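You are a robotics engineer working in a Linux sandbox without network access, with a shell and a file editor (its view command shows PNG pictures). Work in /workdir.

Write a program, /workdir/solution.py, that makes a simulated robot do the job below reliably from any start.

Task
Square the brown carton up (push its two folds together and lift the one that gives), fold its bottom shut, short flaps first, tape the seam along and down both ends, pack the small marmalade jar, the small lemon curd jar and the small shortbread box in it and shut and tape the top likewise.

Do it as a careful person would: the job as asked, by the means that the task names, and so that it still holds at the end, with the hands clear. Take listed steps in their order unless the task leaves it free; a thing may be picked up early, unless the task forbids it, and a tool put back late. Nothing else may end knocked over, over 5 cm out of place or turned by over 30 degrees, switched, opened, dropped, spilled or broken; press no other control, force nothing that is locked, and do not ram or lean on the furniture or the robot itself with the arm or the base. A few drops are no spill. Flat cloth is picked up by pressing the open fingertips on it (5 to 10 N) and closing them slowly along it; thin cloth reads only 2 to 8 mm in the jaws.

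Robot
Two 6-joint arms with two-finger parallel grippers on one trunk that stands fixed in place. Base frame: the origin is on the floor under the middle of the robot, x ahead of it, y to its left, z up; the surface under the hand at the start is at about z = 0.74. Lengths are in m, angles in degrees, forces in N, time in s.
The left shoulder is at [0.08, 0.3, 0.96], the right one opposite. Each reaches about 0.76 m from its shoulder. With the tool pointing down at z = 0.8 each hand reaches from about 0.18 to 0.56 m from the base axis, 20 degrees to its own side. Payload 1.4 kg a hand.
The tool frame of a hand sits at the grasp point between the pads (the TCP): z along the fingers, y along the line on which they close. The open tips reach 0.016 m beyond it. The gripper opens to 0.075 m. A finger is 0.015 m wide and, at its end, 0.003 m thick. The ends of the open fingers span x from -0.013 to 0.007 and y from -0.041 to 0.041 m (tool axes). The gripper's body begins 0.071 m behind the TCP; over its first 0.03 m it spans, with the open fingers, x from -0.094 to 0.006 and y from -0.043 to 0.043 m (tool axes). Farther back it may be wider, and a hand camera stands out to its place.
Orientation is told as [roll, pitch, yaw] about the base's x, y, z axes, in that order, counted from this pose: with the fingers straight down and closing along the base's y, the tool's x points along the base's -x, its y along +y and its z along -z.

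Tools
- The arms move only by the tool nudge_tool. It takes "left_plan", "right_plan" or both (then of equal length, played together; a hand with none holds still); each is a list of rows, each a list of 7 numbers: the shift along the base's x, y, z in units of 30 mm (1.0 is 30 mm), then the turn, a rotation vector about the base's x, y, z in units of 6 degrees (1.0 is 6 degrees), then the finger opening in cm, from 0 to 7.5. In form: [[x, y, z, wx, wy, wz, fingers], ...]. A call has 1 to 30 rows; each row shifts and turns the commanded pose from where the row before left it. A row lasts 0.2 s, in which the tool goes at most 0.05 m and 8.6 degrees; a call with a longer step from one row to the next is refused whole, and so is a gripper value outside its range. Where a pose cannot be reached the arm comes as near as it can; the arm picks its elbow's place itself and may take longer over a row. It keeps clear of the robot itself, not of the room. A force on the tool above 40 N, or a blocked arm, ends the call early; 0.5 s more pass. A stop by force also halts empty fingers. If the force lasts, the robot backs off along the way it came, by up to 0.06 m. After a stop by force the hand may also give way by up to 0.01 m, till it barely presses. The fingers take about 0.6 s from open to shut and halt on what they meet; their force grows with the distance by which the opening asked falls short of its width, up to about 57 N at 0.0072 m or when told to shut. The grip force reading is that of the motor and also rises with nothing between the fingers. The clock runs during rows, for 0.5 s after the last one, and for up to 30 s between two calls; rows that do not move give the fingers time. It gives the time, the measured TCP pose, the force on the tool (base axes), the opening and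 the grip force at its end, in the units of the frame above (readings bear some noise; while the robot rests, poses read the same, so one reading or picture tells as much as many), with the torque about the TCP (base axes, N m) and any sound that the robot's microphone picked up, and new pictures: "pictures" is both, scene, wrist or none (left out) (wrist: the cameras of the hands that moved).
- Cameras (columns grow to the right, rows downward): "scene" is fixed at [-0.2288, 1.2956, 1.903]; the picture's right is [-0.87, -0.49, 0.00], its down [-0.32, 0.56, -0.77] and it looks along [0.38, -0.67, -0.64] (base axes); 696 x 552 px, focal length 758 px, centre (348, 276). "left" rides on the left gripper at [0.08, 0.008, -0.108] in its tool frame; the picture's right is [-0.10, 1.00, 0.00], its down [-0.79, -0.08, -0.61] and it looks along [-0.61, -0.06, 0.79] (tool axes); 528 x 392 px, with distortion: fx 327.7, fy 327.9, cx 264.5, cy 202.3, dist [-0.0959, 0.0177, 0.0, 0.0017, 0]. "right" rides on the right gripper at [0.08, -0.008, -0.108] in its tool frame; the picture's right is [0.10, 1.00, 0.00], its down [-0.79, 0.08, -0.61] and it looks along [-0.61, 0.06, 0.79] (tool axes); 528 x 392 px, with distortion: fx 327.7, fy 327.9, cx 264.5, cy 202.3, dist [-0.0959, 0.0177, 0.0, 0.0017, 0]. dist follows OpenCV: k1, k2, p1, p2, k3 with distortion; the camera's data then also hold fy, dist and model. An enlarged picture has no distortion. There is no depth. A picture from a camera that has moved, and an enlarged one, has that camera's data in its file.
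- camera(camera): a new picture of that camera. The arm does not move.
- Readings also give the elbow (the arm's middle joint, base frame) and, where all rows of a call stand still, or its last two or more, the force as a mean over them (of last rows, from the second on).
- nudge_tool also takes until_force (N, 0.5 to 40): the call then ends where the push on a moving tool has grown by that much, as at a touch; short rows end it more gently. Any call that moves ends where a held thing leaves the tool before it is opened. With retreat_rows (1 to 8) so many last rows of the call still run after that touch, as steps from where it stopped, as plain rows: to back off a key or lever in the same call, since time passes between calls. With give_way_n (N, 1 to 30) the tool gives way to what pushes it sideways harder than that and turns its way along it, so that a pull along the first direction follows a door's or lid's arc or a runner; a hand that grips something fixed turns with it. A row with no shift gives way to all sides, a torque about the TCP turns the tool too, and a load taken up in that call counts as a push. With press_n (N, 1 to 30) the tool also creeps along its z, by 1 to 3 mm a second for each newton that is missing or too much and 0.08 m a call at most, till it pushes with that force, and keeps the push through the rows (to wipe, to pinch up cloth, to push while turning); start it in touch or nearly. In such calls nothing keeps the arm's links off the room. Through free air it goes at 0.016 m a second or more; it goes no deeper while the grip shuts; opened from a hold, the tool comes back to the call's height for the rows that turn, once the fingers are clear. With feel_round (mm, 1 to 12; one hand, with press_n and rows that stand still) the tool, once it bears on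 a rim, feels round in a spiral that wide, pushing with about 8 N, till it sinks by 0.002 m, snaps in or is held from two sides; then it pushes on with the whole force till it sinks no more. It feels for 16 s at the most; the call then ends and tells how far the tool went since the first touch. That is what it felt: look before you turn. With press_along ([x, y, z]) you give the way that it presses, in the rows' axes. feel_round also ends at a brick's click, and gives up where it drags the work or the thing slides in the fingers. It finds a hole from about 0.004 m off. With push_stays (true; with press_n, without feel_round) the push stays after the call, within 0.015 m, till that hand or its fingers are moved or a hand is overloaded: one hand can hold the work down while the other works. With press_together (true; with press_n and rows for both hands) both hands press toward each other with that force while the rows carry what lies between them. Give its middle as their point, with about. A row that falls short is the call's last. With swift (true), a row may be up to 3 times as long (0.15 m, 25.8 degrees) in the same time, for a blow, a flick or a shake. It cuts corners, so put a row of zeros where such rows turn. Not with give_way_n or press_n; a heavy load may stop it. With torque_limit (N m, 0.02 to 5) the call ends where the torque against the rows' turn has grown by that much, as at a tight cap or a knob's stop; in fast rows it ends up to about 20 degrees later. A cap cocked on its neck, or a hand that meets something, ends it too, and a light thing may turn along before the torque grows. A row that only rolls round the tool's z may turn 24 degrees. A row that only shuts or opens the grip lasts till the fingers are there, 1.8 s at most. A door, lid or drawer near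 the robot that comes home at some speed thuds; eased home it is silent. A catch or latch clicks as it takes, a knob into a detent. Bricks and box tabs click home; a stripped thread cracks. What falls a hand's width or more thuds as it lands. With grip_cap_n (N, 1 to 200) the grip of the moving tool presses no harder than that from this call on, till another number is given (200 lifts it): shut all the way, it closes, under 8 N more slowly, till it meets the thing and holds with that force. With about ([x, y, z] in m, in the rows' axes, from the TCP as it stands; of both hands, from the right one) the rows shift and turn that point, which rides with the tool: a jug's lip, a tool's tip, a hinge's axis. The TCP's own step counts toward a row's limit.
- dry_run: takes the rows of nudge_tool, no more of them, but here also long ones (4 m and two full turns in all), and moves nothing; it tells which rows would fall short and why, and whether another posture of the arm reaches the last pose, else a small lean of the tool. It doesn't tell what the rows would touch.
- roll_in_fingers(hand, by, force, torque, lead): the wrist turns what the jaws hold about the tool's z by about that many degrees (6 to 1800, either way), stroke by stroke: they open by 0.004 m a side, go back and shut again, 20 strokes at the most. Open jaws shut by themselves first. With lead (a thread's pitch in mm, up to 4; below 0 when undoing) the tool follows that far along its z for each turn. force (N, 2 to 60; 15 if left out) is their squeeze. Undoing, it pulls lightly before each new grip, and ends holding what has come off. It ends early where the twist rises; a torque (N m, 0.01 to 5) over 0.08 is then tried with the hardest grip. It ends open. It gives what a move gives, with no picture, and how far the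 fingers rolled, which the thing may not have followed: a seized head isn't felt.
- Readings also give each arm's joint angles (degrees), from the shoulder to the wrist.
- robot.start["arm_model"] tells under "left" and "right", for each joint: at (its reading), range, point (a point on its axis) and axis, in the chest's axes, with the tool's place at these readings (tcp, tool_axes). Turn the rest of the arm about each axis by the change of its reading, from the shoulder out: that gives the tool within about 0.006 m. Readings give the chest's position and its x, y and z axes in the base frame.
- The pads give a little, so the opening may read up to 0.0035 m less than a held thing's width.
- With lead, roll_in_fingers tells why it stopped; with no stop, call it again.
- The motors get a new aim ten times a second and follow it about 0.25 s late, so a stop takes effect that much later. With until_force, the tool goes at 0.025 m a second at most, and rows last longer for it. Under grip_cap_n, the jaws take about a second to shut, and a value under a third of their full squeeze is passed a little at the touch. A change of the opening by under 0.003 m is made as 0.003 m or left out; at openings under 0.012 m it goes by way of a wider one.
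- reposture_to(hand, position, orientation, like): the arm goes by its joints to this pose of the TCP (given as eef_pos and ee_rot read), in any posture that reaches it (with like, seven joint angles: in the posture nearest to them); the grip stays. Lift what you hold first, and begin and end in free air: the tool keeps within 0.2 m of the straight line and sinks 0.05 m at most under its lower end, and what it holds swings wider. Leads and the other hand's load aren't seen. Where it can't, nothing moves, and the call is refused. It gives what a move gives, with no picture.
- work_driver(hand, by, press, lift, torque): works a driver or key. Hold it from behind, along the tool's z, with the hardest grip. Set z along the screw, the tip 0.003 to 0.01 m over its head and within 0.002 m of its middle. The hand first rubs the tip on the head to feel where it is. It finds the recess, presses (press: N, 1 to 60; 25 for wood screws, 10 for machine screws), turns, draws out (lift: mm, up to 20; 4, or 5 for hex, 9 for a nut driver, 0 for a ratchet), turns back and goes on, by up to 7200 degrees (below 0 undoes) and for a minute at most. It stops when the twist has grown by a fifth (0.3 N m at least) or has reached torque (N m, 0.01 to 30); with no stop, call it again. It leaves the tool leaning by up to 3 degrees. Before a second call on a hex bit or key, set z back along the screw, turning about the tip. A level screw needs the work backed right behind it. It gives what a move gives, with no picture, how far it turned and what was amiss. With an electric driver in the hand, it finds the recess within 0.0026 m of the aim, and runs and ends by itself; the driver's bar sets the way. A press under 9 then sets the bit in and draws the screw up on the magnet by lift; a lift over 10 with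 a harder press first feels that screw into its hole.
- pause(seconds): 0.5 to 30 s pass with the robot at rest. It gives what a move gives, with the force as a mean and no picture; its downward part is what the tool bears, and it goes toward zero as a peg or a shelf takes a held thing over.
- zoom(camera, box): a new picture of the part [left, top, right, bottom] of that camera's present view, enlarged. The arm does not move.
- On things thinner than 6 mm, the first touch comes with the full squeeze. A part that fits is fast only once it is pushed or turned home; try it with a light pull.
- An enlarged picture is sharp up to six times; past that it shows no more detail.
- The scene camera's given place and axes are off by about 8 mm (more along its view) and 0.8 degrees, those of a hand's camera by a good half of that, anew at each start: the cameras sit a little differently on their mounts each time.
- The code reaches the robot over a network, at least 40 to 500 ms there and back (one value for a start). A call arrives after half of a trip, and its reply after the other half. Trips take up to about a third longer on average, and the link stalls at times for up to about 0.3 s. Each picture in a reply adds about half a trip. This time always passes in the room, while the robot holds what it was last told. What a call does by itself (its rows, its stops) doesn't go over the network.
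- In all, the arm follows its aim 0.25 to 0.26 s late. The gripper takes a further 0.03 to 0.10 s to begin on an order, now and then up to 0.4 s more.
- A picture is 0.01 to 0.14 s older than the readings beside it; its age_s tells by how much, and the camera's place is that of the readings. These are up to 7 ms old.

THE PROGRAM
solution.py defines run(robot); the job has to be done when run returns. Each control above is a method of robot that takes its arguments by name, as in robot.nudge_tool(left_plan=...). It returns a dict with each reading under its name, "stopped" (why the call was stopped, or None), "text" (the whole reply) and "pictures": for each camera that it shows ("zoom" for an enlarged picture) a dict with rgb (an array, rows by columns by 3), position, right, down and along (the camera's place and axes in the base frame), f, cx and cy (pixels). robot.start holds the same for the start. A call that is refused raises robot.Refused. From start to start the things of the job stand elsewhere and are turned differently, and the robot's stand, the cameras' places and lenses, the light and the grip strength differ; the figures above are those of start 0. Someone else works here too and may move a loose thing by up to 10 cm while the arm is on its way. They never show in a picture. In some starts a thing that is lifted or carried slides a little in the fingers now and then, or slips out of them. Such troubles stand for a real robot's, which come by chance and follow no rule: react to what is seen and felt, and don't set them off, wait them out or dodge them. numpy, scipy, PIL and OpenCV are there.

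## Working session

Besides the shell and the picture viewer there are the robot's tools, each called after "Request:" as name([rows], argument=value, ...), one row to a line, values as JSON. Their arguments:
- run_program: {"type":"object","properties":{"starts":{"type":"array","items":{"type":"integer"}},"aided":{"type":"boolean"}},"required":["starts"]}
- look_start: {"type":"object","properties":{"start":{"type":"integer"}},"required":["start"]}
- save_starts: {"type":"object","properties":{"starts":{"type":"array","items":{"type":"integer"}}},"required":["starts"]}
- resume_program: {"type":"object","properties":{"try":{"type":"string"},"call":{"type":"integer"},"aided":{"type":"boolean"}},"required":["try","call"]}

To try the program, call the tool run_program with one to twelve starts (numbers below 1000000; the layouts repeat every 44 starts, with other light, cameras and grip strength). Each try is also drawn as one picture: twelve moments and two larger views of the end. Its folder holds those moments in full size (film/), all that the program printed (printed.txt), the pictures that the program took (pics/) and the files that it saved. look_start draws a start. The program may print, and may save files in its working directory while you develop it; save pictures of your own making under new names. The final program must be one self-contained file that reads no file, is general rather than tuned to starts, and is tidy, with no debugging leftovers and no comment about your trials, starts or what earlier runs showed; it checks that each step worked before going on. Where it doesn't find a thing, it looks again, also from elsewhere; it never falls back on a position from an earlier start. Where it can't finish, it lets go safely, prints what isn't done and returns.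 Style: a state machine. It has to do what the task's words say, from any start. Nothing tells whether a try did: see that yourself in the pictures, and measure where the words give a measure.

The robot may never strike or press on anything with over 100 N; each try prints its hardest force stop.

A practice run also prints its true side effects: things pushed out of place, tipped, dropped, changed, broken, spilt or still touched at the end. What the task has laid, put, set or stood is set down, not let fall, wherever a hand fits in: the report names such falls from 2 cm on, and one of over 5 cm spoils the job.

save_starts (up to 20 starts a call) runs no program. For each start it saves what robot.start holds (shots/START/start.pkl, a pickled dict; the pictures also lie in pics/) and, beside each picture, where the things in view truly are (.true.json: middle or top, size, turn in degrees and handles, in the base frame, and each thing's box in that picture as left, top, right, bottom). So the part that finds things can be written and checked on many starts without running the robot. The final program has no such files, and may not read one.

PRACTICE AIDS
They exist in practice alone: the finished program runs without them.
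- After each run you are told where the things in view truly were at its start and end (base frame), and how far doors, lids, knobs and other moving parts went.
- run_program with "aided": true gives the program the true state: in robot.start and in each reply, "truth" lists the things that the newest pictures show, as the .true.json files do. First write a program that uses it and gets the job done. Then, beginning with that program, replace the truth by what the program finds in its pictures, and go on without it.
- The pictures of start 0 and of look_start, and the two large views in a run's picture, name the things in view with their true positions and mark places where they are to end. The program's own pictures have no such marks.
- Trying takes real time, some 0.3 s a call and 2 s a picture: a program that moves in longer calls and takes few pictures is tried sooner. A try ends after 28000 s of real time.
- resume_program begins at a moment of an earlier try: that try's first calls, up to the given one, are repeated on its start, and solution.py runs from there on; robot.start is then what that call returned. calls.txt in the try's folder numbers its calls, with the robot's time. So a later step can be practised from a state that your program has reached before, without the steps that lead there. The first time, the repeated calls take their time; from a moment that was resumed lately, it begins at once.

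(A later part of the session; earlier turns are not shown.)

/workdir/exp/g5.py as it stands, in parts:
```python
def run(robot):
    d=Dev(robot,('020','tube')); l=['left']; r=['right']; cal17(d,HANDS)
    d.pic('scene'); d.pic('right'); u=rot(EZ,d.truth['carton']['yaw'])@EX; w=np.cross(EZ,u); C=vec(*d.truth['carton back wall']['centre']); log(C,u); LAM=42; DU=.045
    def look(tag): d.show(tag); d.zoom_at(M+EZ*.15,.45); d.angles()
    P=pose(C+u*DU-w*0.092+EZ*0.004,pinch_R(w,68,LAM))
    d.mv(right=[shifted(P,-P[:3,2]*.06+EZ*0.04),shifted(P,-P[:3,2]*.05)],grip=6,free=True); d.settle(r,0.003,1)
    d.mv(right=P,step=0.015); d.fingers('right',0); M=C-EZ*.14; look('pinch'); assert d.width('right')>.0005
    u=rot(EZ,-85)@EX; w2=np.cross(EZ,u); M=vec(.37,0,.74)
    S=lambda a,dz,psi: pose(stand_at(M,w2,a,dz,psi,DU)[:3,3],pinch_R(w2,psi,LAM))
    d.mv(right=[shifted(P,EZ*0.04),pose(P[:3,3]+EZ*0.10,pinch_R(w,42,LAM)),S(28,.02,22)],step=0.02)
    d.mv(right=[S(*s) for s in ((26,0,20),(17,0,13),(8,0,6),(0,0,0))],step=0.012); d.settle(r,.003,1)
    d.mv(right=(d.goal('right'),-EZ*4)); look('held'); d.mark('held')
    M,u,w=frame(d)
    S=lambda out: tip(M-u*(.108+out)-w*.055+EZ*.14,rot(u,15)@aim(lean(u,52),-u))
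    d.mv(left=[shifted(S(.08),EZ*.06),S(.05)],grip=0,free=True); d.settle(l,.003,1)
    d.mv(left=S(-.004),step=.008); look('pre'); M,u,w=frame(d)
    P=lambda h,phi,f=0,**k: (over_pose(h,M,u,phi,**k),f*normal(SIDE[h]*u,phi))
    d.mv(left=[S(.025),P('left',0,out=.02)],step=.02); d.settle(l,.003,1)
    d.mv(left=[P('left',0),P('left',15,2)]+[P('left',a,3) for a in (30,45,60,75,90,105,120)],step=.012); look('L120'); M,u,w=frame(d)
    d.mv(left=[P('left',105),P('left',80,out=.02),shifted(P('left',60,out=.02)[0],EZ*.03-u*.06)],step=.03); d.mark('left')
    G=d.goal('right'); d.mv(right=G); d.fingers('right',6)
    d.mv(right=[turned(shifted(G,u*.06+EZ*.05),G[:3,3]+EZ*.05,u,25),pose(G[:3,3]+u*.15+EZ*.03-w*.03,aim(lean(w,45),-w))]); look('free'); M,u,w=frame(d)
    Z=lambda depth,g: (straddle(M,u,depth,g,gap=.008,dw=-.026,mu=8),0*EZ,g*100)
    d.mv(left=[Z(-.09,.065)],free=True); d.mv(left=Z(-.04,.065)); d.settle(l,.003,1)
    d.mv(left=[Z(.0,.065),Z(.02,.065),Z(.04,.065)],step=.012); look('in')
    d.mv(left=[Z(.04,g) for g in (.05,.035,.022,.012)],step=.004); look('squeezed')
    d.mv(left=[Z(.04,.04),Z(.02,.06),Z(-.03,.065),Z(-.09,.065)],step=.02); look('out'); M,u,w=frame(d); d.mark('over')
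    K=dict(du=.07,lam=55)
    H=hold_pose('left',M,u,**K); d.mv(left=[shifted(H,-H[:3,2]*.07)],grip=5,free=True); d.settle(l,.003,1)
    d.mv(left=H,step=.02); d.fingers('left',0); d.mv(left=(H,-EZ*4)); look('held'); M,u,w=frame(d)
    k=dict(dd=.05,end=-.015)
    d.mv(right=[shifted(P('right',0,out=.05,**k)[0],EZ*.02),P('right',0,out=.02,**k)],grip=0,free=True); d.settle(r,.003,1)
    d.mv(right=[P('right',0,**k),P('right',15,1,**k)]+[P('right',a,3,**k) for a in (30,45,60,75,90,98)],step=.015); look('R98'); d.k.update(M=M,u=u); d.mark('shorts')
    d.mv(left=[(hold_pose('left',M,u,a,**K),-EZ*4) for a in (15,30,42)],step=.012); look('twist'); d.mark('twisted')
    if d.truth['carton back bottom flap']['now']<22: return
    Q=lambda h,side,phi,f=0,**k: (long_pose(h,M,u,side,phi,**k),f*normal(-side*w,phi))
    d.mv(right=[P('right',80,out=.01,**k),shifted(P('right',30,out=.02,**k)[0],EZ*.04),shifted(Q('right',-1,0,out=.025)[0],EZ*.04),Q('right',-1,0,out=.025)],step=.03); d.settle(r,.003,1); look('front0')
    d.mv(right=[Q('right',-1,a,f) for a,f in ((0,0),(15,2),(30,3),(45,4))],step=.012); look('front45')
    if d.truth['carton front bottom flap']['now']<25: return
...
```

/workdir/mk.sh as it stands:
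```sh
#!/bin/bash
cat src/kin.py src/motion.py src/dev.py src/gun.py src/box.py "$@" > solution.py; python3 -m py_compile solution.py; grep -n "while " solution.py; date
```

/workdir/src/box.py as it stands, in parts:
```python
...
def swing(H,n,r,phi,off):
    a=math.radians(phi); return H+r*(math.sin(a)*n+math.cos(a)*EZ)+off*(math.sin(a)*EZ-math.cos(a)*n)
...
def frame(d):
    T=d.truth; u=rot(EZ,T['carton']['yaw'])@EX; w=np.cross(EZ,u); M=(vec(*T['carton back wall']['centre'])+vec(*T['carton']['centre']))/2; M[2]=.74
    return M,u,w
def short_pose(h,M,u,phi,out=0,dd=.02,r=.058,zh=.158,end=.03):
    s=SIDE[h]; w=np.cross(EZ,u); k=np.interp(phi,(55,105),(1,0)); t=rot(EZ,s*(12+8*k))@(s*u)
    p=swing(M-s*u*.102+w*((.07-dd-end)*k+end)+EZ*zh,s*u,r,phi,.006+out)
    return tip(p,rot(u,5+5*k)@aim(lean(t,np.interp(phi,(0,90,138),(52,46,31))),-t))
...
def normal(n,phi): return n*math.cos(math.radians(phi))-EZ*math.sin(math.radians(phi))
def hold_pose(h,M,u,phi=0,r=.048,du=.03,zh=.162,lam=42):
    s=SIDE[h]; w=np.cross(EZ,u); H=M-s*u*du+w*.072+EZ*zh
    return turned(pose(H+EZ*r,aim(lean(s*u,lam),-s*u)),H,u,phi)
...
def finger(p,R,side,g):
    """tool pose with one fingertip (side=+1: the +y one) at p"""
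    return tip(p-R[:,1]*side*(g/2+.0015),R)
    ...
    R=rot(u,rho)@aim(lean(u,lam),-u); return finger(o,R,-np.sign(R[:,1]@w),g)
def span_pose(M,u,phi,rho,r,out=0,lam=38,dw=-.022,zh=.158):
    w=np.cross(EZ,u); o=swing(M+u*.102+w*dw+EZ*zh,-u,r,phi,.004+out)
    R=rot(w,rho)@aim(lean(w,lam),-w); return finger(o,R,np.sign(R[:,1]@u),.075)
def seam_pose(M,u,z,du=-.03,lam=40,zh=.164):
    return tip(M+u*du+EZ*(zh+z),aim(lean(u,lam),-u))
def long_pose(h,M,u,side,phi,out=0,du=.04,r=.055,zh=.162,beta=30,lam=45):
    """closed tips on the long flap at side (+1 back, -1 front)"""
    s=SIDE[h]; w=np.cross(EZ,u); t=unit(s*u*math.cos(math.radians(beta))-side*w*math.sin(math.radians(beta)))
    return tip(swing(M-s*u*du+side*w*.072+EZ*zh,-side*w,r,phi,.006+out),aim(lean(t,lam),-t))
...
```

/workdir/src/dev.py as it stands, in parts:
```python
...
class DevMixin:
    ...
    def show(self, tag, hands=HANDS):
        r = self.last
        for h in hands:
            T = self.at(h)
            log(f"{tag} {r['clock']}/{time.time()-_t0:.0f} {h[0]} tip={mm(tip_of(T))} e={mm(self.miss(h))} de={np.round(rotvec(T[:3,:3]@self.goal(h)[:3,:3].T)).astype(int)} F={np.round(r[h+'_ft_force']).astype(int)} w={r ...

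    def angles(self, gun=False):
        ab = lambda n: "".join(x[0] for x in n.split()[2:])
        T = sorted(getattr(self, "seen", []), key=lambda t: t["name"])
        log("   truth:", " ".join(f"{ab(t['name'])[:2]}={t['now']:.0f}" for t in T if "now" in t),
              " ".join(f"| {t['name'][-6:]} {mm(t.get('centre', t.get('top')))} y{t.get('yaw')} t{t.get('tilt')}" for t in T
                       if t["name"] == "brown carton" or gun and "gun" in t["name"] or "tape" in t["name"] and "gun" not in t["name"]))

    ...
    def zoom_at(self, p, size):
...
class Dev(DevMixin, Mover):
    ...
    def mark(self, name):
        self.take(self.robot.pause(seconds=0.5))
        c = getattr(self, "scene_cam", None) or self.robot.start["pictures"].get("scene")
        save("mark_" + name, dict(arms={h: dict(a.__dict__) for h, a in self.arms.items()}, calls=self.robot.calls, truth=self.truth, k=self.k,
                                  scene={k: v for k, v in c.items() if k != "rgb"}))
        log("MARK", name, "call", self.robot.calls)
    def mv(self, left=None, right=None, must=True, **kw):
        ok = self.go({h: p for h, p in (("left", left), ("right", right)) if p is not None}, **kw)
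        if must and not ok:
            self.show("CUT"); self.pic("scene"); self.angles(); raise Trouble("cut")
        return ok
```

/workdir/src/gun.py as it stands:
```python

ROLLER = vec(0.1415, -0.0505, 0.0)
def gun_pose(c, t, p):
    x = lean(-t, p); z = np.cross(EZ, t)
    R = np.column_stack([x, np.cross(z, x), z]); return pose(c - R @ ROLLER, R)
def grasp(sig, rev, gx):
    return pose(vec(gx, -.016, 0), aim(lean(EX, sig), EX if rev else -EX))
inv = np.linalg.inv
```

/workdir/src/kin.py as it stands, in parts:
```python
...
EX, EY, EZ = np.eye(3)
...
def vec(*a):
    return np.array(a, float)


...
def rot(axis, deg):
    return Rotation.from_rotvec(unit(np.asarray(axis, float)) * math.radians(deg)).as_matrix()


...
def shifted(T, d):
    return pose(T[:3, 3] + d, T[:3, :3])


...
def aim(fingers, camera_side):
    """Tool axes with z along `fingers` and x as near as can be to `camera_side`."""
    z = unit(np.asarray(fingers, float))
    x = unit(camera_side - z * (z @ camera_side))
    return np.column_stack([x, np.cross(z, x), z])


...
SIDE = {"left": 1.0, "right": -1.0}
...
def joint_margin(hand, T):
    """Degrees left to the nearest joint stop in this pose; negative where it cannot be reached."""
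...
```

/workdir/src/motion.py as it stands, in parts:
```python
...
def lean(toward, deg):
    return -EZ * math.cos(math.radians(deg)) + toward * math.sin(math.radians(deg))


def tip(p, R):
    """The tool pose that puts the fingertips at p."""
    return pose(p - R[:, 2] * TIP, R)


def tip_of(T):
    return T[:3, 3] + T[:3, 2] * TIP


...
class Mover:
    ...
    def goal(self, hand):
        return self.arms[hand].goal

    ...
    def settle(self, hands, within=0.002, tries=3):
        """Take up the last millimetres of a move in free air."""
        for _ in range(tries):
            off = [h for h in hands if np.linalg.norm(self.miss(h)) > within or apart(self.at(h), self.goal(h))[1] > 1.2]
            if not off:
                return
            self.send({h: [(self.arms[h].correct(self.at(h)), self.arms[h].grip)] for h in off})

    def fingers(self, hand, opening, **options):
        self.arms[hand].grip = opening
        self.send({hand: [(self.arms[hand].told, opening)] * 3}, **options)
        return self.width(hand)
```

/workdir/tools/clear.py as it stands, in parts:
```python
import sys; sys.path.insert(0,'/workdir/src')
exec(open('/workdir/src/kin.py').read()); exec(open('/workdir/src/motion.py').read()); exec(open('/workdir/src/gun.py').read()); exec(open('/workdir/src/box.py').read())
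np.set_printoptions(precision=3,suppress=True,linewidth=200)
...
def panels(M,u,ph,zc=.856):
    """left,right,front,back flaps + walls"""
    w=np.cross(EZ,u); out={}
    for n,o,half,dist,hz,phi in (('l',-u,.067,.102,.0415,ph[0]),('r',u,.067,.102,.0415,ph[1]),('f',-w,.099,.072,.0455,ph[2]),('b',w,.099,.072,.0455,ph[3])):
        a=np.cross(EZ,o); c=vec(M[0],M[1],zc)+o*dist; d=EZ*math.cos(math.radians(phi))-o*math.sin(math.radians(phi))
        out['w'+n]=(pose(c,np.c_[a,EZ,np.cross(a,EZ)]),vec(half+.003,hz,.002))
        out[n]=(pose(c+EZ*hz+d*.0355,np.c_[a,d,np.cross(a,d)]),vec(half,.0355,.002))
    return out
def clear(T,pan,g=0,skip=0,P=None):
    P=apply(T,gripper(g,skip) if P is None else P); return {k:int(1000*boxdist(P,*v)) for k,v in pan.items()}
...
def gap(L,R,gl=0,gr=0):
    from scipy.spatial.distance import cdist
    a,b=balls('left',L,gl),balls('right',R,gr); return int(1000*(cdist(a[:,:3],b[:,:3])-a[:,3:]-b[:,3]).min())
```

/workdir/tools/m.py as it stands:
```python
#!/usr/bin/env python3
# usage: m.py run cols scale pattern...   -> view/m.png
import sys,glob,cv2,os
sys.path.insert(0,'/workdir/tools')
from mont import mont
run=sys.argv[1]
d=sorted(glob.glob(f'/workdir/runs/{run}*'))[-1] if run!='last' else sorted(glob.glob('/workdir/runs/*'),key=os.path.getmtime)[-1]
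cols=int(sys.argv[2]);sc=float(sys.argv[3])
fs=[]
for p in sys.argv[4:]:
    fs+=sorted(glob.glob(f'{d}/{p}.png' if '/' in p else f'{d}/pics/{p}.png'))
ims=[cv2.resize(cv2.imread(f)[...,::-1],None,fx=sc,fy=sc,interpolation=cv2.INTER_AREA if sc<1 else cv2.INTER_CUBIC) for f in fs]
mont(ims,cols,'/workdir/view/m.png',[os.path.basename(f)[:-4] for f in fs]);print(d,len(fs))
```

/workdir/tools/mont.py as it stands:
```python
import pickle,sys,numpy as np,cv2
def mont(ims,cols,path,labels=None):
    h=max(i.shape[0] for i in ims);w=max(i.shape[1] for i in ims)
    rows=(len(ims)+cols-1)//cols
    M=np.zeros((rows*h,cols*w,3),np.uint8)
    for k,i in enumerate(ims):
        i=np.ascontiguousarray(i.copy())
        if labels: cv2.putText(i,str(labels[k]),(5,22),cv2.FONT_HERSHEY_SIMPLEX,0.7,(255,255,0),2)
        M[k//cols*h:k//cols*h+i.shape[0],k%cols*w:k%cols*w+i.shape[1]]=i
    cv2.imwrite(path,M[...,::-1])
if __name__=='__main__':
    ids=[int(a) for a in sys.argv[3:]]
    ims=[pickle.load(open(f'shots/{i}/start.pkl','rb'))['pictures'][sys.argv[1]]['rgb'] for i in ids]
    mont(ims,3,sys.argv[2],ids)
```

View /workdir/view/m.png

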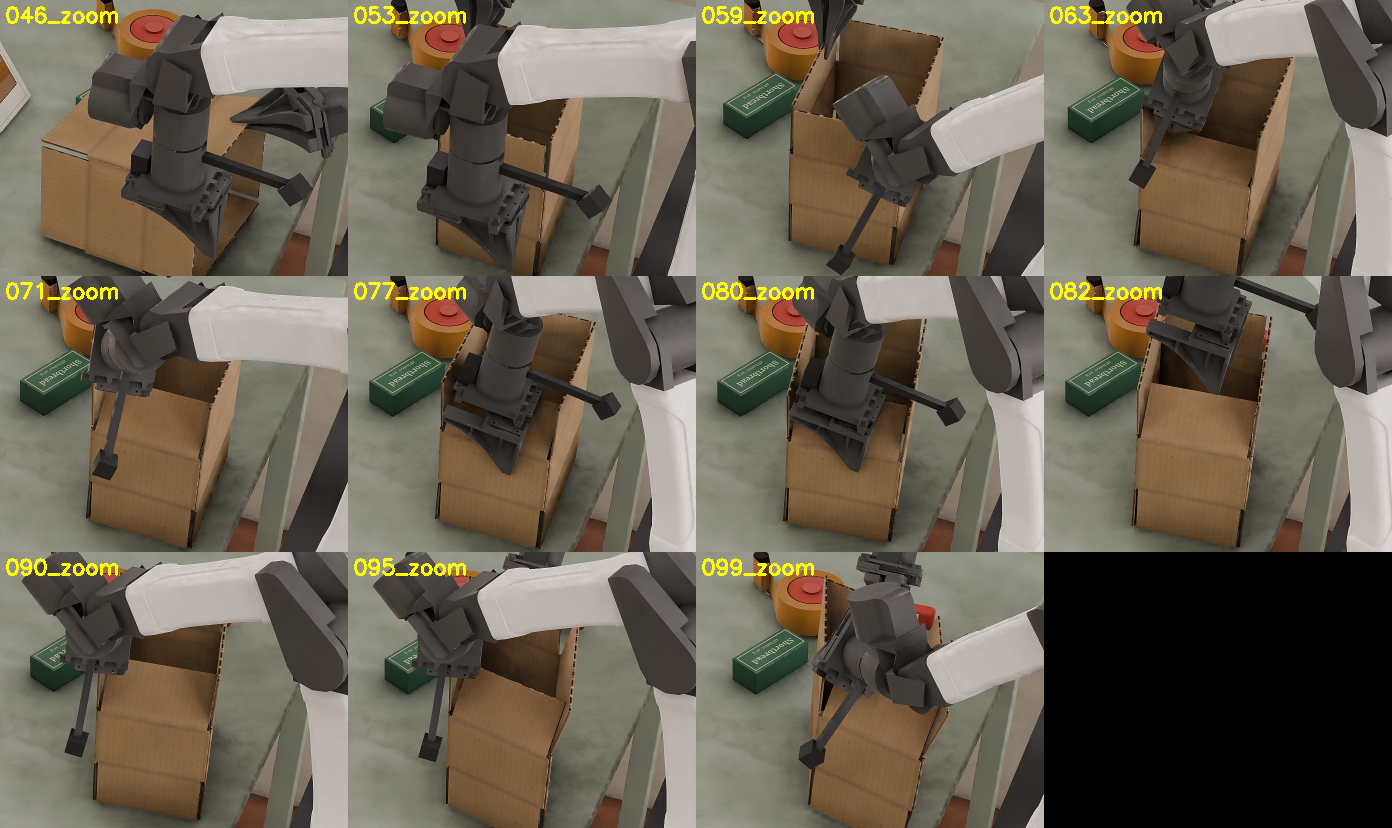

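```bash
cd /workdir && cut -c1-170 runs/020_start17/log.txt | tail -32
```

```text
in 8.8/9 l tip=[430 185 742] e=[ 0  1 -1] de=[1 1 0] F=[10  2  4] w=0.0
in 8.8/9 r tip=[ 399 -160  738] e=[ -2 -10  -4] de=[-1  1 -1] F=[-3 -7  4] w=0.0
down 11.4/12 l tip=[430 185 742] e=[ 0  1 -1] de=[1 1 0] F=[9 2 4] w=0.0
down 11.4/12 r tip=[ 397 -164  740] e=[-3  3  0] de=[1 0 0] F=[0 3 5] w=7.8
F9 12.8/15 l tip=[429 185 742] e=[-2  1  0] de=[1 1 0] F=[5 5 6] w=0.0
F9 12.8/15 r tip=[ 400 -154  741] e=[-1  9  1] de=[2 0 0] F=[ 0 -9  5] w=7.5
F25 14.7/18 l tip=[425 182 744] e=[-6 -3  2] de=[0 2 0] F=[ 7 22  4] w=0.0
F25 14.7/18 r tip=[ 400 -147  742] e=[-1  8  2] de=[3 0 0] F=[ -1 -26   4] w=6.5
lift 16.4/21 l tip=[425 182 744] e=[-6 -3  2] de=[0 2 0] F=[ 8 21  6] w=0.0
lift 16.4/21 r tip=[ 402 -145  766] e=[0 8 2] de=[3 0 0] F=[ -3 -24  -3] w=6.8
   truth: bb=0 bt=0 bw=169 fb=0 ft=0 lb=0 lt=0 lw=11 rb=-0 rt=-0 rw=11 | carton [426  87 742] y-95.0 t0
88 23.7/35 l tip=[427 187 742] e=[-4  3  0] de=[2 1 0] F=[3 4 5] w=0.0
88 23.7/35 r tip=[413 -27 876] e=[ 0 -6  2] de=[ 0  0 -1] F=[-9 -6  7] w=8.2
   truth: bb=0 bt=0 bw=94 fb=0 ft=0 lb=0 lt=0 lw=86 rb=-0 rt=-0 rw=86 | carton [426  86 743] y-95.0 t1
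MARK sq call 16
away 27.6/42 l tip=[465 312 881] e=[ 23   7 -11] de=[ 2 -7  0] F=[-13  -5   0] w=0.0
away 27.6/42 r tip=[413 -27 876] e=[ 0 -5  2] de=[ 0  0 -1] F=[-9 -6  7] w=8.2
   truth: bb=0 bt=0 bw=95 fb=0 ft=0 lb=0 lt=0 lw=85 rb=-0 rt=-0 rw=85 | carton [426  87 742] y-95.0 t0
105 29.6/46 l tip=[461 312 879] e=[ 20   8 -13] de=[ 2 -6  0] F=[-6 -3  1] w=0.0
105 29.6/46 r tip=[418  24 873] e=[1 4 3] de=[ 1 -1  0] F=[-8 -4  7] w=8.2
   truth: bb=0 bt=0 bw=74 fb=0 ft=0 lb=0 lt=0 lw=106 rb=-0 rt=-0 rw=106 | carton [426  87 742] y-95.0 t0
120 31.3/50 l tip=[461 312 879] e=[ 20   8 -14] de=[ 2 -6  0] F=[-6 -3  1] w=0.0
120 31.3/50 r tip=[421  60 858] e=[2 6 2] de=[ 1 -1  0] F=[-8 -5  5] w=8.2
   truth: bb=0 bt=0 bw=58 fb=0 ft=0 lb=0 lt=0 lw=122 rb=-0 rt=-0 rw=122 | carton [426  87 742] y-95.0 t0
135 33.0/53 l tip=[461 312 879] e=[ 20   8 -14] de=[ 2 -6  0] F=[-6 -4  0] w=0.0
135 33.0/53 r tip=[423  82 839] e=[2 0 5] de=[1 0 0] F=[-12  -9   9] w=8.2
   truth: bb=0 bt=0 bw=45 fb=0 ft=0 lb=0 lt=0 lw=135 rb=-0 rt=-0 rw=135 | carton [427  84 742] y-95.0 t0
back 37.4/61 l tip=[461 312 879] e=[ 20   8 -14] de=[ 2 -6  0] F=[-6 -3  0] w=0.0
back 37.4/61 r tip=[411 -39 917] e=[ 0  2 -5] de=[0 0 0] F=[ 0  2 -4] w=8.2
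   truth: bb=0 bt=0 bw=99 fb=0 ft=0 lb=0 lt=0 lw=81 rb=-0 rt=-0 rw=81 | carton [425  71 742] y-95.0 t0
   truth: bb=0 bt=0 bw=99 fb=0 lb=0 lt=0 lw=81 rb=-0 rt=-0 rw=81 | carton [425  71 742] y-95.0 t0
MARK tube call 29
```

```bash
cd /workdir && python3 - <<'E'
s=open('src/box.py').read()
a=s.index("def span_pose"); b=s.index("def seam_pose")
s=s[:a]+'''def span_pose(M,u,phi,rho,r,out=0,lam=35,dw=-.012,zh=.158,yaw=15):
    w=np.cross(EZ,u); o=swing(M+u*.102+w*dw+EZ*zh,-u,r,phi,.004+out); t=rot(EZ,yaw)@w
    R=rot(w,rho)@aim(lean(t,lam),-t); return finger(o,R,np.sign(R[:,1]@u),.075)
def stay_pose(h,M,u,phi,out=0,dd=.022,r=.048,zh=.158,lam=55):
    s=SIDE[h]; w=np.cross(EZ,u); t=rot(EZ,s*18)@(s*u)
    return tip(swing(M-s*u*.102+w*(.07-dd)+EZ*zh,s*u,r,phi,.006+out),rot(u,10)@aim(lean(t,lam),-t))
'''+s[b:]
open('src/box.py','w').write(s)
E
cat > /tmp/b1.py <<'E'
exec(open('/workdir/tools/clear.py').read())
for az,M in ((-85,vec(.37,0,.74)),):
  u=rot(EZ,az)@EX; w=np.cross(EZ,u)
  for yaw in (0,15,25):
    print('yaw',yaw)
    L=stay_pose('left',M,u,97); print('  L',{k:v for k,v in clear(L,panels(M,u,(97,0,0,0))).items() if v<20})
    for phi,rho,r in ((0,20,.058),(45,20,.058),(75,18,.06),(85,8,.062),(95,0,.063)):
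        R=span_pose(M,u,phi,rho,r,yaw=yaw); c=clear(R,panels(M,u,(97,phi,0,0)),.075)
        print('  ',phi,int(joint_margin('right',R)),gap(L,R,0,.075),{k:v for k,v in c.items() if v<20})
    print('   tips',[(np.round(((tip_of(R)+s*R[:3,1]*.039-M)@np.c_[u,w]),3)) for s in (1,-1)])
    H=lambda a: hold_pose('left',M,u,a,du=.08,lam=60)
    print('   twist',[gap(H(a),R,0,.075) for a in (0,20,30,40,50)],[clear(R,panels(M,u,(90,90,0,a)),.075)['b'] for a in (30,40,50)],clear(H(0),panels(M,u,(90,90,0,0)),.04)['l'])
    B=lambda a: long_pose('left',M,u,1,a,du=.075,beta=20,lam=55)
    print('   push',[(gap(B(a),R,0,.075),int(joint_margin('left',B(a))),clear(B(a),panels(M,u,(90,90,0,a)),0,.012)['b']) for a in (0,20,35,50)])
E
python3 /tmp/b1.py
```

```text
yaw 0
  L {'wl': 18, 'l': -1, 'wb': 19, 'b': 10}
   0 58 87 {'r': 0}
   45 60 46 {'r': -1, 'f': 17}
   75 60 26 {'r': -1, 'f': 7}
   85 59 6 {'r': -1, 'f': 4}
   95 54 0 {'l': 0, 'r': -1, 'f': 0}
   tips [array([-0.039, -0.012]), array([ 0.039, -0.012])]
   twist [34, 18, 17, 17, 17] [28, 21, 16] 36
   push [(47, 9, 0), (32, 14, 3), (25, 18, 3), (21, 22, 4)]
yaw 15
  L {'wl': 18, 'l': -1, 'wb': 19, 'b': 10}
   0 52 94 {'r': 0}
   45 53 53 {'r': -1}
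   75 53 31 {'r': -1, 'f': 4}
   85 59 10 {'r': -1, 'f': -1}
   95 62 2 {'l': 1, 'r': -1, 'wf': 19, 'f': -1}
   tips [array([-0.036, -0.032]), array([ 0.039, -0.012])]
   twist [54, 20, 13, 12, 16] [25, 18, 14] 36
   push [(68, 9, 0), (51, 14, 3), (38, 18, 3), (28, 22, 4)]
yaw 25
  L {'wl': 18, 'l': -1, 'wb': 19, 'b': 10}
   0 49 100 {'r': 0, 'f': 17}
   45 50 58 {'r': 0, 'f': 8}
   75 49 36 {'r': -1, 'f': -1}
   85 56 13 {'r': -1, 'f': -1}
   95 60 1 {'l': 1, 'r': -1, 'wf': 9, 'f': -1}
   tips [array([-0.032, -0.045]), array([ 0.039, -0.012])]
   twist [65, 32, 13, 9, 13] [23, 17, 13] 36
   push [(83, 9, 0), (66, 14, 3), (53, 18, 3), (42, 22, 4)]
```

```bash
cd /workdir && python3 - <<'E'
s=open('exp/g5.py').read()
b=s.index("    G=d.goal('right'); d.mv(right=G); d.fingers('right',6)")
s="""def run(robot):
    d=Dev(robot,('041','held')); l=['left']; r=['right']; M,u,w=frame(d)
    def look(tag): d.show(tag); d.zoom_at(M+EZ*.15,.45); d.angles()
    S=lambda out: tip(M-u*(.108+out)-w*.055+EZ*.14,rot(u,15)@aim(lean(u,52),-u))
    d.mv(left=[shifted(S(.08),EZ*.06),S(.05)],grip=0,free=True); d.settle(l,.003,1)
    d.mv(left=S(-.004),step=.008); look('pre'); M,u,w=frame(d)
    P=lambda h,phi,f=0,**k: (short_pose(h,M,u,phi,**{'end':.045,**k}),f*normal(SIDE[h]*u,phi))
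    d.mv(left=[S(.025),P('left',0,out=.02)],step=.02); d.settle(l,.003,1)
    d.mv(left=[P('left',0),P('left',15,2)]+[P('left',a,3) for a in (30,45,60,75,90,100)],step=.012); look('L100')
    for s in (1,-1):
        if d.truth['carton left bottom flap']['now']<96:
            T,f=P('left',100,3); d.mv(left=[(T,f+s*w*3),(T,f)],rest=1); look('wiggle')
    d.mv(left=[P('left',115,3),P('left',131,5)],step=.012); look('L131')
    assert d.truth['carton left bottom flap']['now']>115
"""+"""    d.mv(left=[P('left',120,1),P('left',105),P('left',80,out=.02),shifted(P('left',60,out=.02)[0],EZ*.03-u*.06)],step=.03); d.mark('left')
"""+s[b:]
s=s.replace("k=dict(dd=.05,end=-.015)","k=dict(dd=.07,end=-.005)").replace("d.mark('over')","d.mark('over'); assert d.truth['carton left bottom flap']['now']>80")
open('exp/g6.py','w').write(s)
E
./mk.sh exp/g6.py
```

```text
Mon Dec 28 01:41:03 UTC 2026
```

Request:
resume_program(try="041_start17", call=42, aided=true)

```text
start 17: the program crashed; ended at 84 s after 14 calls; force stops 0; side effects: gr carton left bottom is still touched; gr carton back bottom is still touched; picture: runs/042_start17/film.png
truly, at the start (base frame, m): brown carton middle [0.421, 0.073, 0.742], turned -95.0 degrees; small marmalade jar middle [0.397, 0.376, 0.771], turned 36.0 degrees; brown carton inside top [0.382, 0.076, 0.813], turned -95.0 degrees; small lemon curd jar middle [0.524, 0.442, 0.771], turned 104.0 degrees; small shortbread box middle [0.574, -0.13, 0.76], turned 68.0 degrees; brown carton back bottom flap middle [0.329, -0.06, 0.751], turned to 0.0 degrees (shut 90.0, open 0.0); brown carton left bottom flap middle [0.346, 0.109, 0.748], turned to 0.0 degrees (shut 90.0, open 0.0); brown carton back wall middle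 [0.41, -0.067, 0.751], turned to 178.0 degrees (shut 90.0, open 0.0); brown carton front bottom flap middle [0.34, 0.079, 0.742], turned to 0.0 degrees (shut 90.0, open 0.0); brown carton left wall middle [0.424, 0.103, 0.748], turned to 2.0 degrees (shut 90.0, open 0.0); brown carton back top flap middle [0.491, -0.073, 0.751], turned to 0.0 degrees (shut 90.0, open 0.0); brown carton left top flap middle [0.501, 0.097, 0.748], turned to 0.0 degrees (shut 90.0, open 0.0); brown carton front top flap middle [0.502, 0.066, 0.742], turned to 0.0 degrees (shut 90.0, open 0.0); red tape gun middle [0.532, -0.289, 0.769], turned 3.0 degrees
truly, at the end (base frame, m): brown carton middle [0.304, 0.007, 0.862], turned -88.0 degrees; small marmalade jar middle [0.397, 0.376, 0.771], turned 36.0 degrees; brown carton inside top [0.377, 0.01, 0.899], turned -88.0 degrees; small lemon curd jar middle [0.524, 0.442, 0.771], turned 104.0 degrees; small shortbread box middle [0.574, -0.13, 0.76], turned 68.0 degrees; brown carton back bottom flap middle [0.449, 0.006, 0.938], turned to 2.2 degrees (shut 90.0, open 0.0); brown carton left bottom flap middle [0.372, 0.075, 0.886], turned to 113.7 degrees (shut 90.0, open 0.0); brown carton back wall middle [0.447, 0.005, 0.857], turned to 93.0 degrees (shut 90.0, open 0.0); brown carton left wall middle [0.371, 0.108, 0.859], turned to 87.0 degrees (shut 90.0, open 0.0); brown carton right bottom flap middle [0.382, -0.095, 0.938], turned to -0.0 degrees (shut 90.0, open 0.0); brown carton right wall middle [0.379, -0.096, 0.86], turned to 87.0 degrees (shut 90.0, open 0.0); brown carton left top flap middle [0.369, 0.107, 0.781], turned to 0.0 degrees (shut 90.0, open 0.0); brown carton back top flap middle [0.442, 0.004, 0.776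], turned to 4.0 degrees (shut 90.0, open 0.0); brown carton front bottom flap middle [0.306, 0.007, 0.943], turned to -1.0 degrees (shut 90.0, open 0.0); brown carton front top flap middle [0.301, 0.006, 0.781], turned to 0.8 degrees (shut 90.0, open 0.0); brown carton right top flap middle [0.376, -0.097, 0.783], turned to -0.0 degrees (shut 90.0, open 0.0)
truly, parts that move: brown carton back bottom flap turns from 90 (shut) to 0 (open) degrees: 0 at the start, -12.9 to 2.2 on the way, 2.2 at the end; brown carton left bottom flap turns from 90 (shut) to 0 (open) degrees: 0 at the start, 0 to 113.7 on the way, 113.7 at the end; brown carton back wall turns from 90 (shut) to 0 (open) degrees: 178 at the start, 89.8 to 178 on the way, 93 at the end; brown carton front bottom flap turns from 90 (shut) to 0 (open) degrees: 0 at the start, -1 to 0 on the way, -1 at the end; brown carton left wall turns from 90 (shut) to 0 (open) degrees: 2 at the start, 2 to 90.2 on the way, 87 at the end; brown carton back top flap turns from 90 (shut) to 0 (open) degrees: 0 at the start, 0 to 4 on the way, 4 at the end; brown carton left top flap turns from 90 (shut) to 0 (open) degrees: 0 at the start, 0 to 0 on the way, 0 at the end; brown carton front top flap turns from 90 (shut) to 0 (open) degrees: 0 at the start, 0 to 4 on the way, 0.8 at the end
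Traceback (most recent call last):
  File "solution.py", line 501, in run
    assert d.truth['carton left bottom flap']['now']>115
           ^^^^^^^^^^^^^^^^^^^^^^^^^^^^^^^^^^^^^^^^^^^^^
AssertionError
```

```bash
cd /workdir && ./L | cut -c1-170; python3 tools/m.py last 4 0.5 '*zoom*'
```

```text
pre 71.2/54 l tip=[313 107 883] e=[ 4 -2  3] de=[-1 -1  1] F=[-7  4 -1] w=0.0
pre 71.2/54 r tip=[447 -24 943] e=[2 4 8] de=[1 0 0] F=[-6 -5  3] w=2.7
   truth: bb=1 bt=0 bw=90 fb=0 ft=1 lb=0 lt=0 lw=90 rb=-0 rt=-0 rw=90 | carton [300  -6 859] y-86.0 t91
L100 78.6/73 l tip=[420  48 894] e=[6 2 1] de=[ 0 -1  1] F=[-8  4  1] w=0.0
L100 78.6/73 r tip=[445 -24 943] e=[1 4 8] de=[1 1 0] F=[-7 -5  5] w=2.7
   truth: bb=-0 bt=1 bw=93 fb=-1 ft=1 lb=94 lt=0 lw=87 rb=-0 rt=-0 rw=87 | carton [299   1 857] y-86.0 t90
wiggle 80.1/79 l tip=[419  49 893] e=[ 5  2 -1] de=[ 1 -1  0] F=[-3  3  3] w=0.0
wiggle 80.1/79 r tip=[445 -24 943] e=[1 4 8] de=[1 1 0] F=[-6 -5  4] w=2.7
   truth: bb=-0 bt=1 bw=93 fb=-1 ft=1 lb=94 lt=0 lw=87 rb=-0 rt=-0 rw=87 | carton [299   1 857] y-86.0 t90
wiggle 81.7/84 l tip=[411  51 889] e=[-3  4 -5] de=[2 0 0] F=[-6  3  2] w=0.0
wiggle 81.7/84 r tip=[445 -24 943] e=[1 4 8] de=[1 1 0] F=[-7 -5  4] w=2.7
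   truth: bb=-0 bt=1 bw=93 fb=-1 ft=1 lb=98 lt=0 lw=87 rb=-0 rt=-0 rw=87 | carton [299   1 857] y-86.0 t90
L131 83.4/91 l tip=[424  64 877] e=[12  7 13] de=[ 1 -2  1] F=[-9  3  7] w=0.0
L131 83.4/91 r tip=[450 -24 942] e=[5 4 7] de=[ 1  1 -1] F=[-6 -4  5] w=2.7
   truth: bb=2 bt=4 bw=93 fb=-1 ft=1 lb=114 lt=0 lw=87 rb=-0 rt=-0 rw=87 | carton [304   7 862] y-88.0 t92
/workdir/runs/042_start17 5
```

View /workdir/view/m.png

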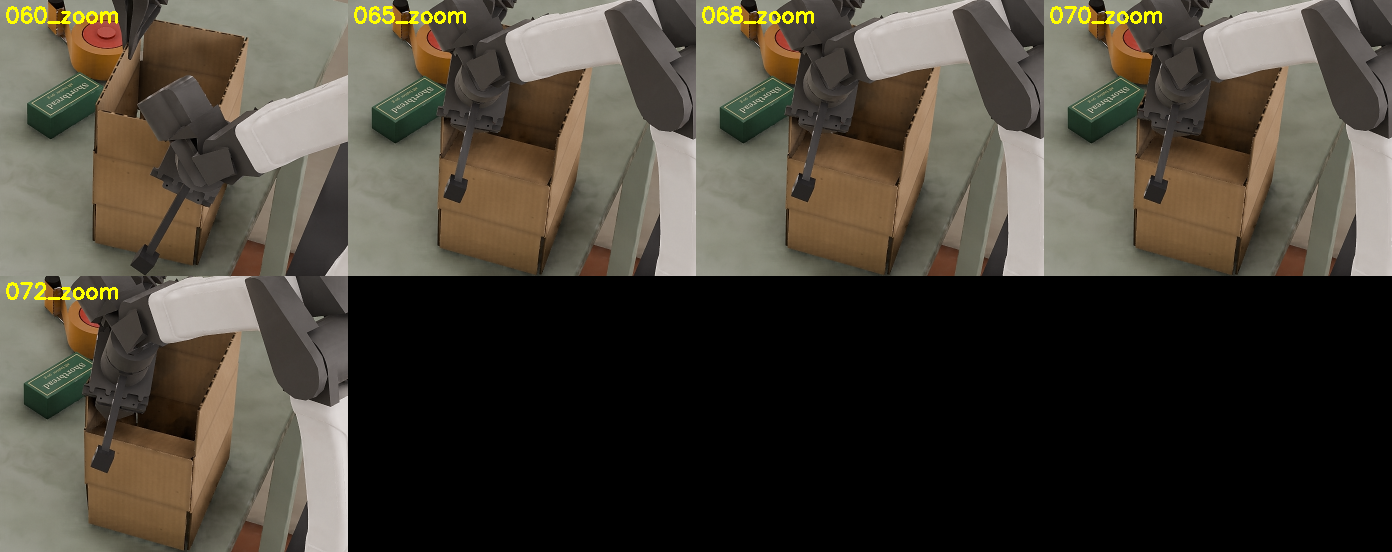

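```bash
cd /workdir && cat >> src/box.py <<'E'
def squeeze_pose(M,u,phi,out=0,zh=.158,dw=-.04,mu=3):
    """inner fingertip on the left flap, outer one outside the left wall"""
    w=np.cross(EZ,u); r=np.interp(phi,(110,150),(.048,.044)); p=swing(M-u*.102+w*dw+EZ*zh,u,r,phi,.003+out)
    g=(p-M)@u+.104+np.interp(phi,(100,135,165),(.012,.006,0)); R=aim(lean(w,mu),-w)
    return tip(p-u*g/2,R),np.zeros(3),round(g*100,2)
E
python3 - <<'E'
s=open('exp/g6.py').read()
a=s.index("    for s in (1,-1):"); b=s.index("    G=d.goal('right'); d.mv(right=G); d.fingers('right',6)")
s=s[:a]+"""    d.mv(left=[P('left',75,out=.01),shifted(P('left',50,out=.02)[0],EZ*.02-u*.06)],step=.03); d.mark('left')
"""+s[b:]
a=s.index("    Z=lambda depth"); b=s.index("look('out')")
s=s[:a]+"""    Z=lambda phi,f=0,**k: (lambda z: (z[0],-EZ*f,z[2]))(squeeze_pose(M,u,phi,**k))
    up=lambda z,v: (shifted(z[0],v),0*EZ,z[2])
    d.mv(left=[up(Z(50),EZ*.04-u*.04),up(Z(50),EZ*.025)],free=True); d.settle(l,.003,1)
    d.mv(left=[Z(50),Z(70,2),Z(90,3),Z(105,3)],step=.012); look('in')
    d.mv(left=[Z(a,3) for a in (120,135)],step=.012); look('135')
    d.mv(left=[Z(150,1),Z(160),Z(172)],step=.004,rest=2); look('squeezed')
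    d.mv(left=[Z(150),Z(130),Z(105),up(Z(80),EZ*.01),up(Z(80),EZ*.06-u*.04)],step=.02); """+s[b:]
open('exp/g6.py','w').write(s)
E
./mk.sh exp/g6.py
```

```text
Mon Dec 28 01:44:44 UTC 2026
```

Request:
resume_program(try="041_start17", call=42, aided=true)

```text
start 17: the program ran to its end; ended at 135 s after 42 calls; force stops 0; side effects: gr carton back bottom is still touched; gr carton front bottom is still touched; picture: runs/043_start17/film.png
truly, at the start (base frame, m): brown carton middle [0.421, 0.073, 0.742], turned -95.0 degrees; small marmalade jar middle [0.397, 0.376, 0.771], turned 36.0 degrees; brown carton inside top [0.382, 0.076, 0.813], turned -95.0 degrees; small lemon curd jar middle [0.524, 0.442, 0.771], turned 104.0 degrees; small shortbread box middle [0.574, -0.13, 0.76], turned 68.0 degrees; brown carton back bottom flap middle [0.329, -0.06, 0.751], turned to 0.0 degrees (shut 90.0, open 0.0); brown carton left bottom flap middle [0.346, 0.109, 0.748], turned to 0.0 degrees (shut 90.0, open 0.0); brown carton back wall middle [0.41, -0.067, 0.751], turned to 178.0 degrees (shut 90.0, open 0.0); brown carton front bottom flap middle [0.34, 0.079, 0.742], turned to 0.0 degrees (shut 90.0, open 0.0); brown carton left wall middle [0.424, 0.103, 0.748], turned to 2.0 degrees (shut 90.0, open 0.0); brown carton back top flap middle [0.491, -0.073, 0.751], turned to 0.0 degrees (shut 90.0, open 0.0); brown carton left top flap middle [0.501, 0.097, 0.748], turned to 0.0 degrees (shut 90.0, open 0.0); brown carton front top flap middle [0.502, 0.066, 0.742], turned to 0.0 degrees (shut 90.0, open 0.0); red tape gun middle [0.532, -0.289, 0.769], turned 3.0 degrees
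truly, at the end (base frame, m): brown carton middle [0.328, -0.008, 0.858], turned -82.0 degrees; small marmalade jar middle [0.397, 0.376, 0.771], turned 36.0 degrees; small lemon curd jar middle [0.524, 0.442, 0.771], turned 104.0 degrees; small shortbread box middle [0.574, -0.13, 0.76], turned 68.0 degrees; brown carton front bottom flap middle [0.335, -0.008, 0.938], turned to 11.4 degrees (shut 90.0, open 0.0); brown carton left bottom flap middle [0.389, 0.066, 0.9], turned to 90.3 degrees (shut 90.0, open 0.0); brown carton back bottom flap middle [0.447, 0.006, 0.929], turned to 42.9 degrees (shut 90.0, open 0.0); brown carton right bottom flap middle [0.41, -0.065, 0.9], turned to 87.1 degrees (shut 90.0, open 0.0); brown carton left wall middle [0.385, 0.102, 0.859], turned to 88.9 degrees (shut 90.0, open 0.0); brown carton back wall middle [0.471, 0.011, 0.858], turned to 91.1 degrees (shut 90.0, open 0.0); brown carton right wall middle [0.414, -0.099, 0.856], turned to 88.9 degrees (shut 90.0, open 0.0); brown carton left top flap middle [0.384, 0.103, 0.781], turned to 0.0 degrees (shut 90.0, open 0.0); brown carton back top flap middle [0.469, 0.011, 0.776], turned to 1.7 degrees (shut 90.0, open 0.0); brown carton front top flap middle [0.327, -0.007, 0.776], turned to -1.3 degrees (shut 90.0, open 0.0); red tape gun middle [0.532, -0.289, 0.769], turned 3.0 degrees; carton leaflet middle [0.8, 0.104, 0.873], turned -92.0 degrees
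truly, parts that move: brown carton back bottom flap turns from 90 (shut) to 0 (open) degrees: 0 at the start, 0 to 42.9 on the way, 42.9 at the end; brown carton left bottom flap turns from 90 (shut) to 0 (open) degrees: 0 at the start, 0 to 165.9 on the way, 90.3 at the end; brown carton back wall turns from 90 (shut) to 0 (open) degrees: 178 at the start, 89.5 to 178 on the way, 91.1 at the end; brown carton front bottom flap turns from 90 (shut) to 0 (open) degrees: 0 at the start, -1.1 to 11.4 on the way, 11.4 at the end; brown carton left wall turns from 90 (shut) to 0 (open) degrees: 2 at the start, 2 to 90.5 on the way, 88.9 at the end; brown carton back top flap turns from 90 (shut) to 0 (open) degrees: 0 at the start, 0 to 2.9 on the way, 1.7 at the end; brown carton left top flap turns from 90 (shut) to 0 (open) degrees: 0 at the start, 0 to 0 on the way, 0 at the end; brown carton front top flap turns from 90 (shut) to 0 (open) degrees: 0 at the start, -1.3 to 1.1 on the way, -1.3 at the end
```

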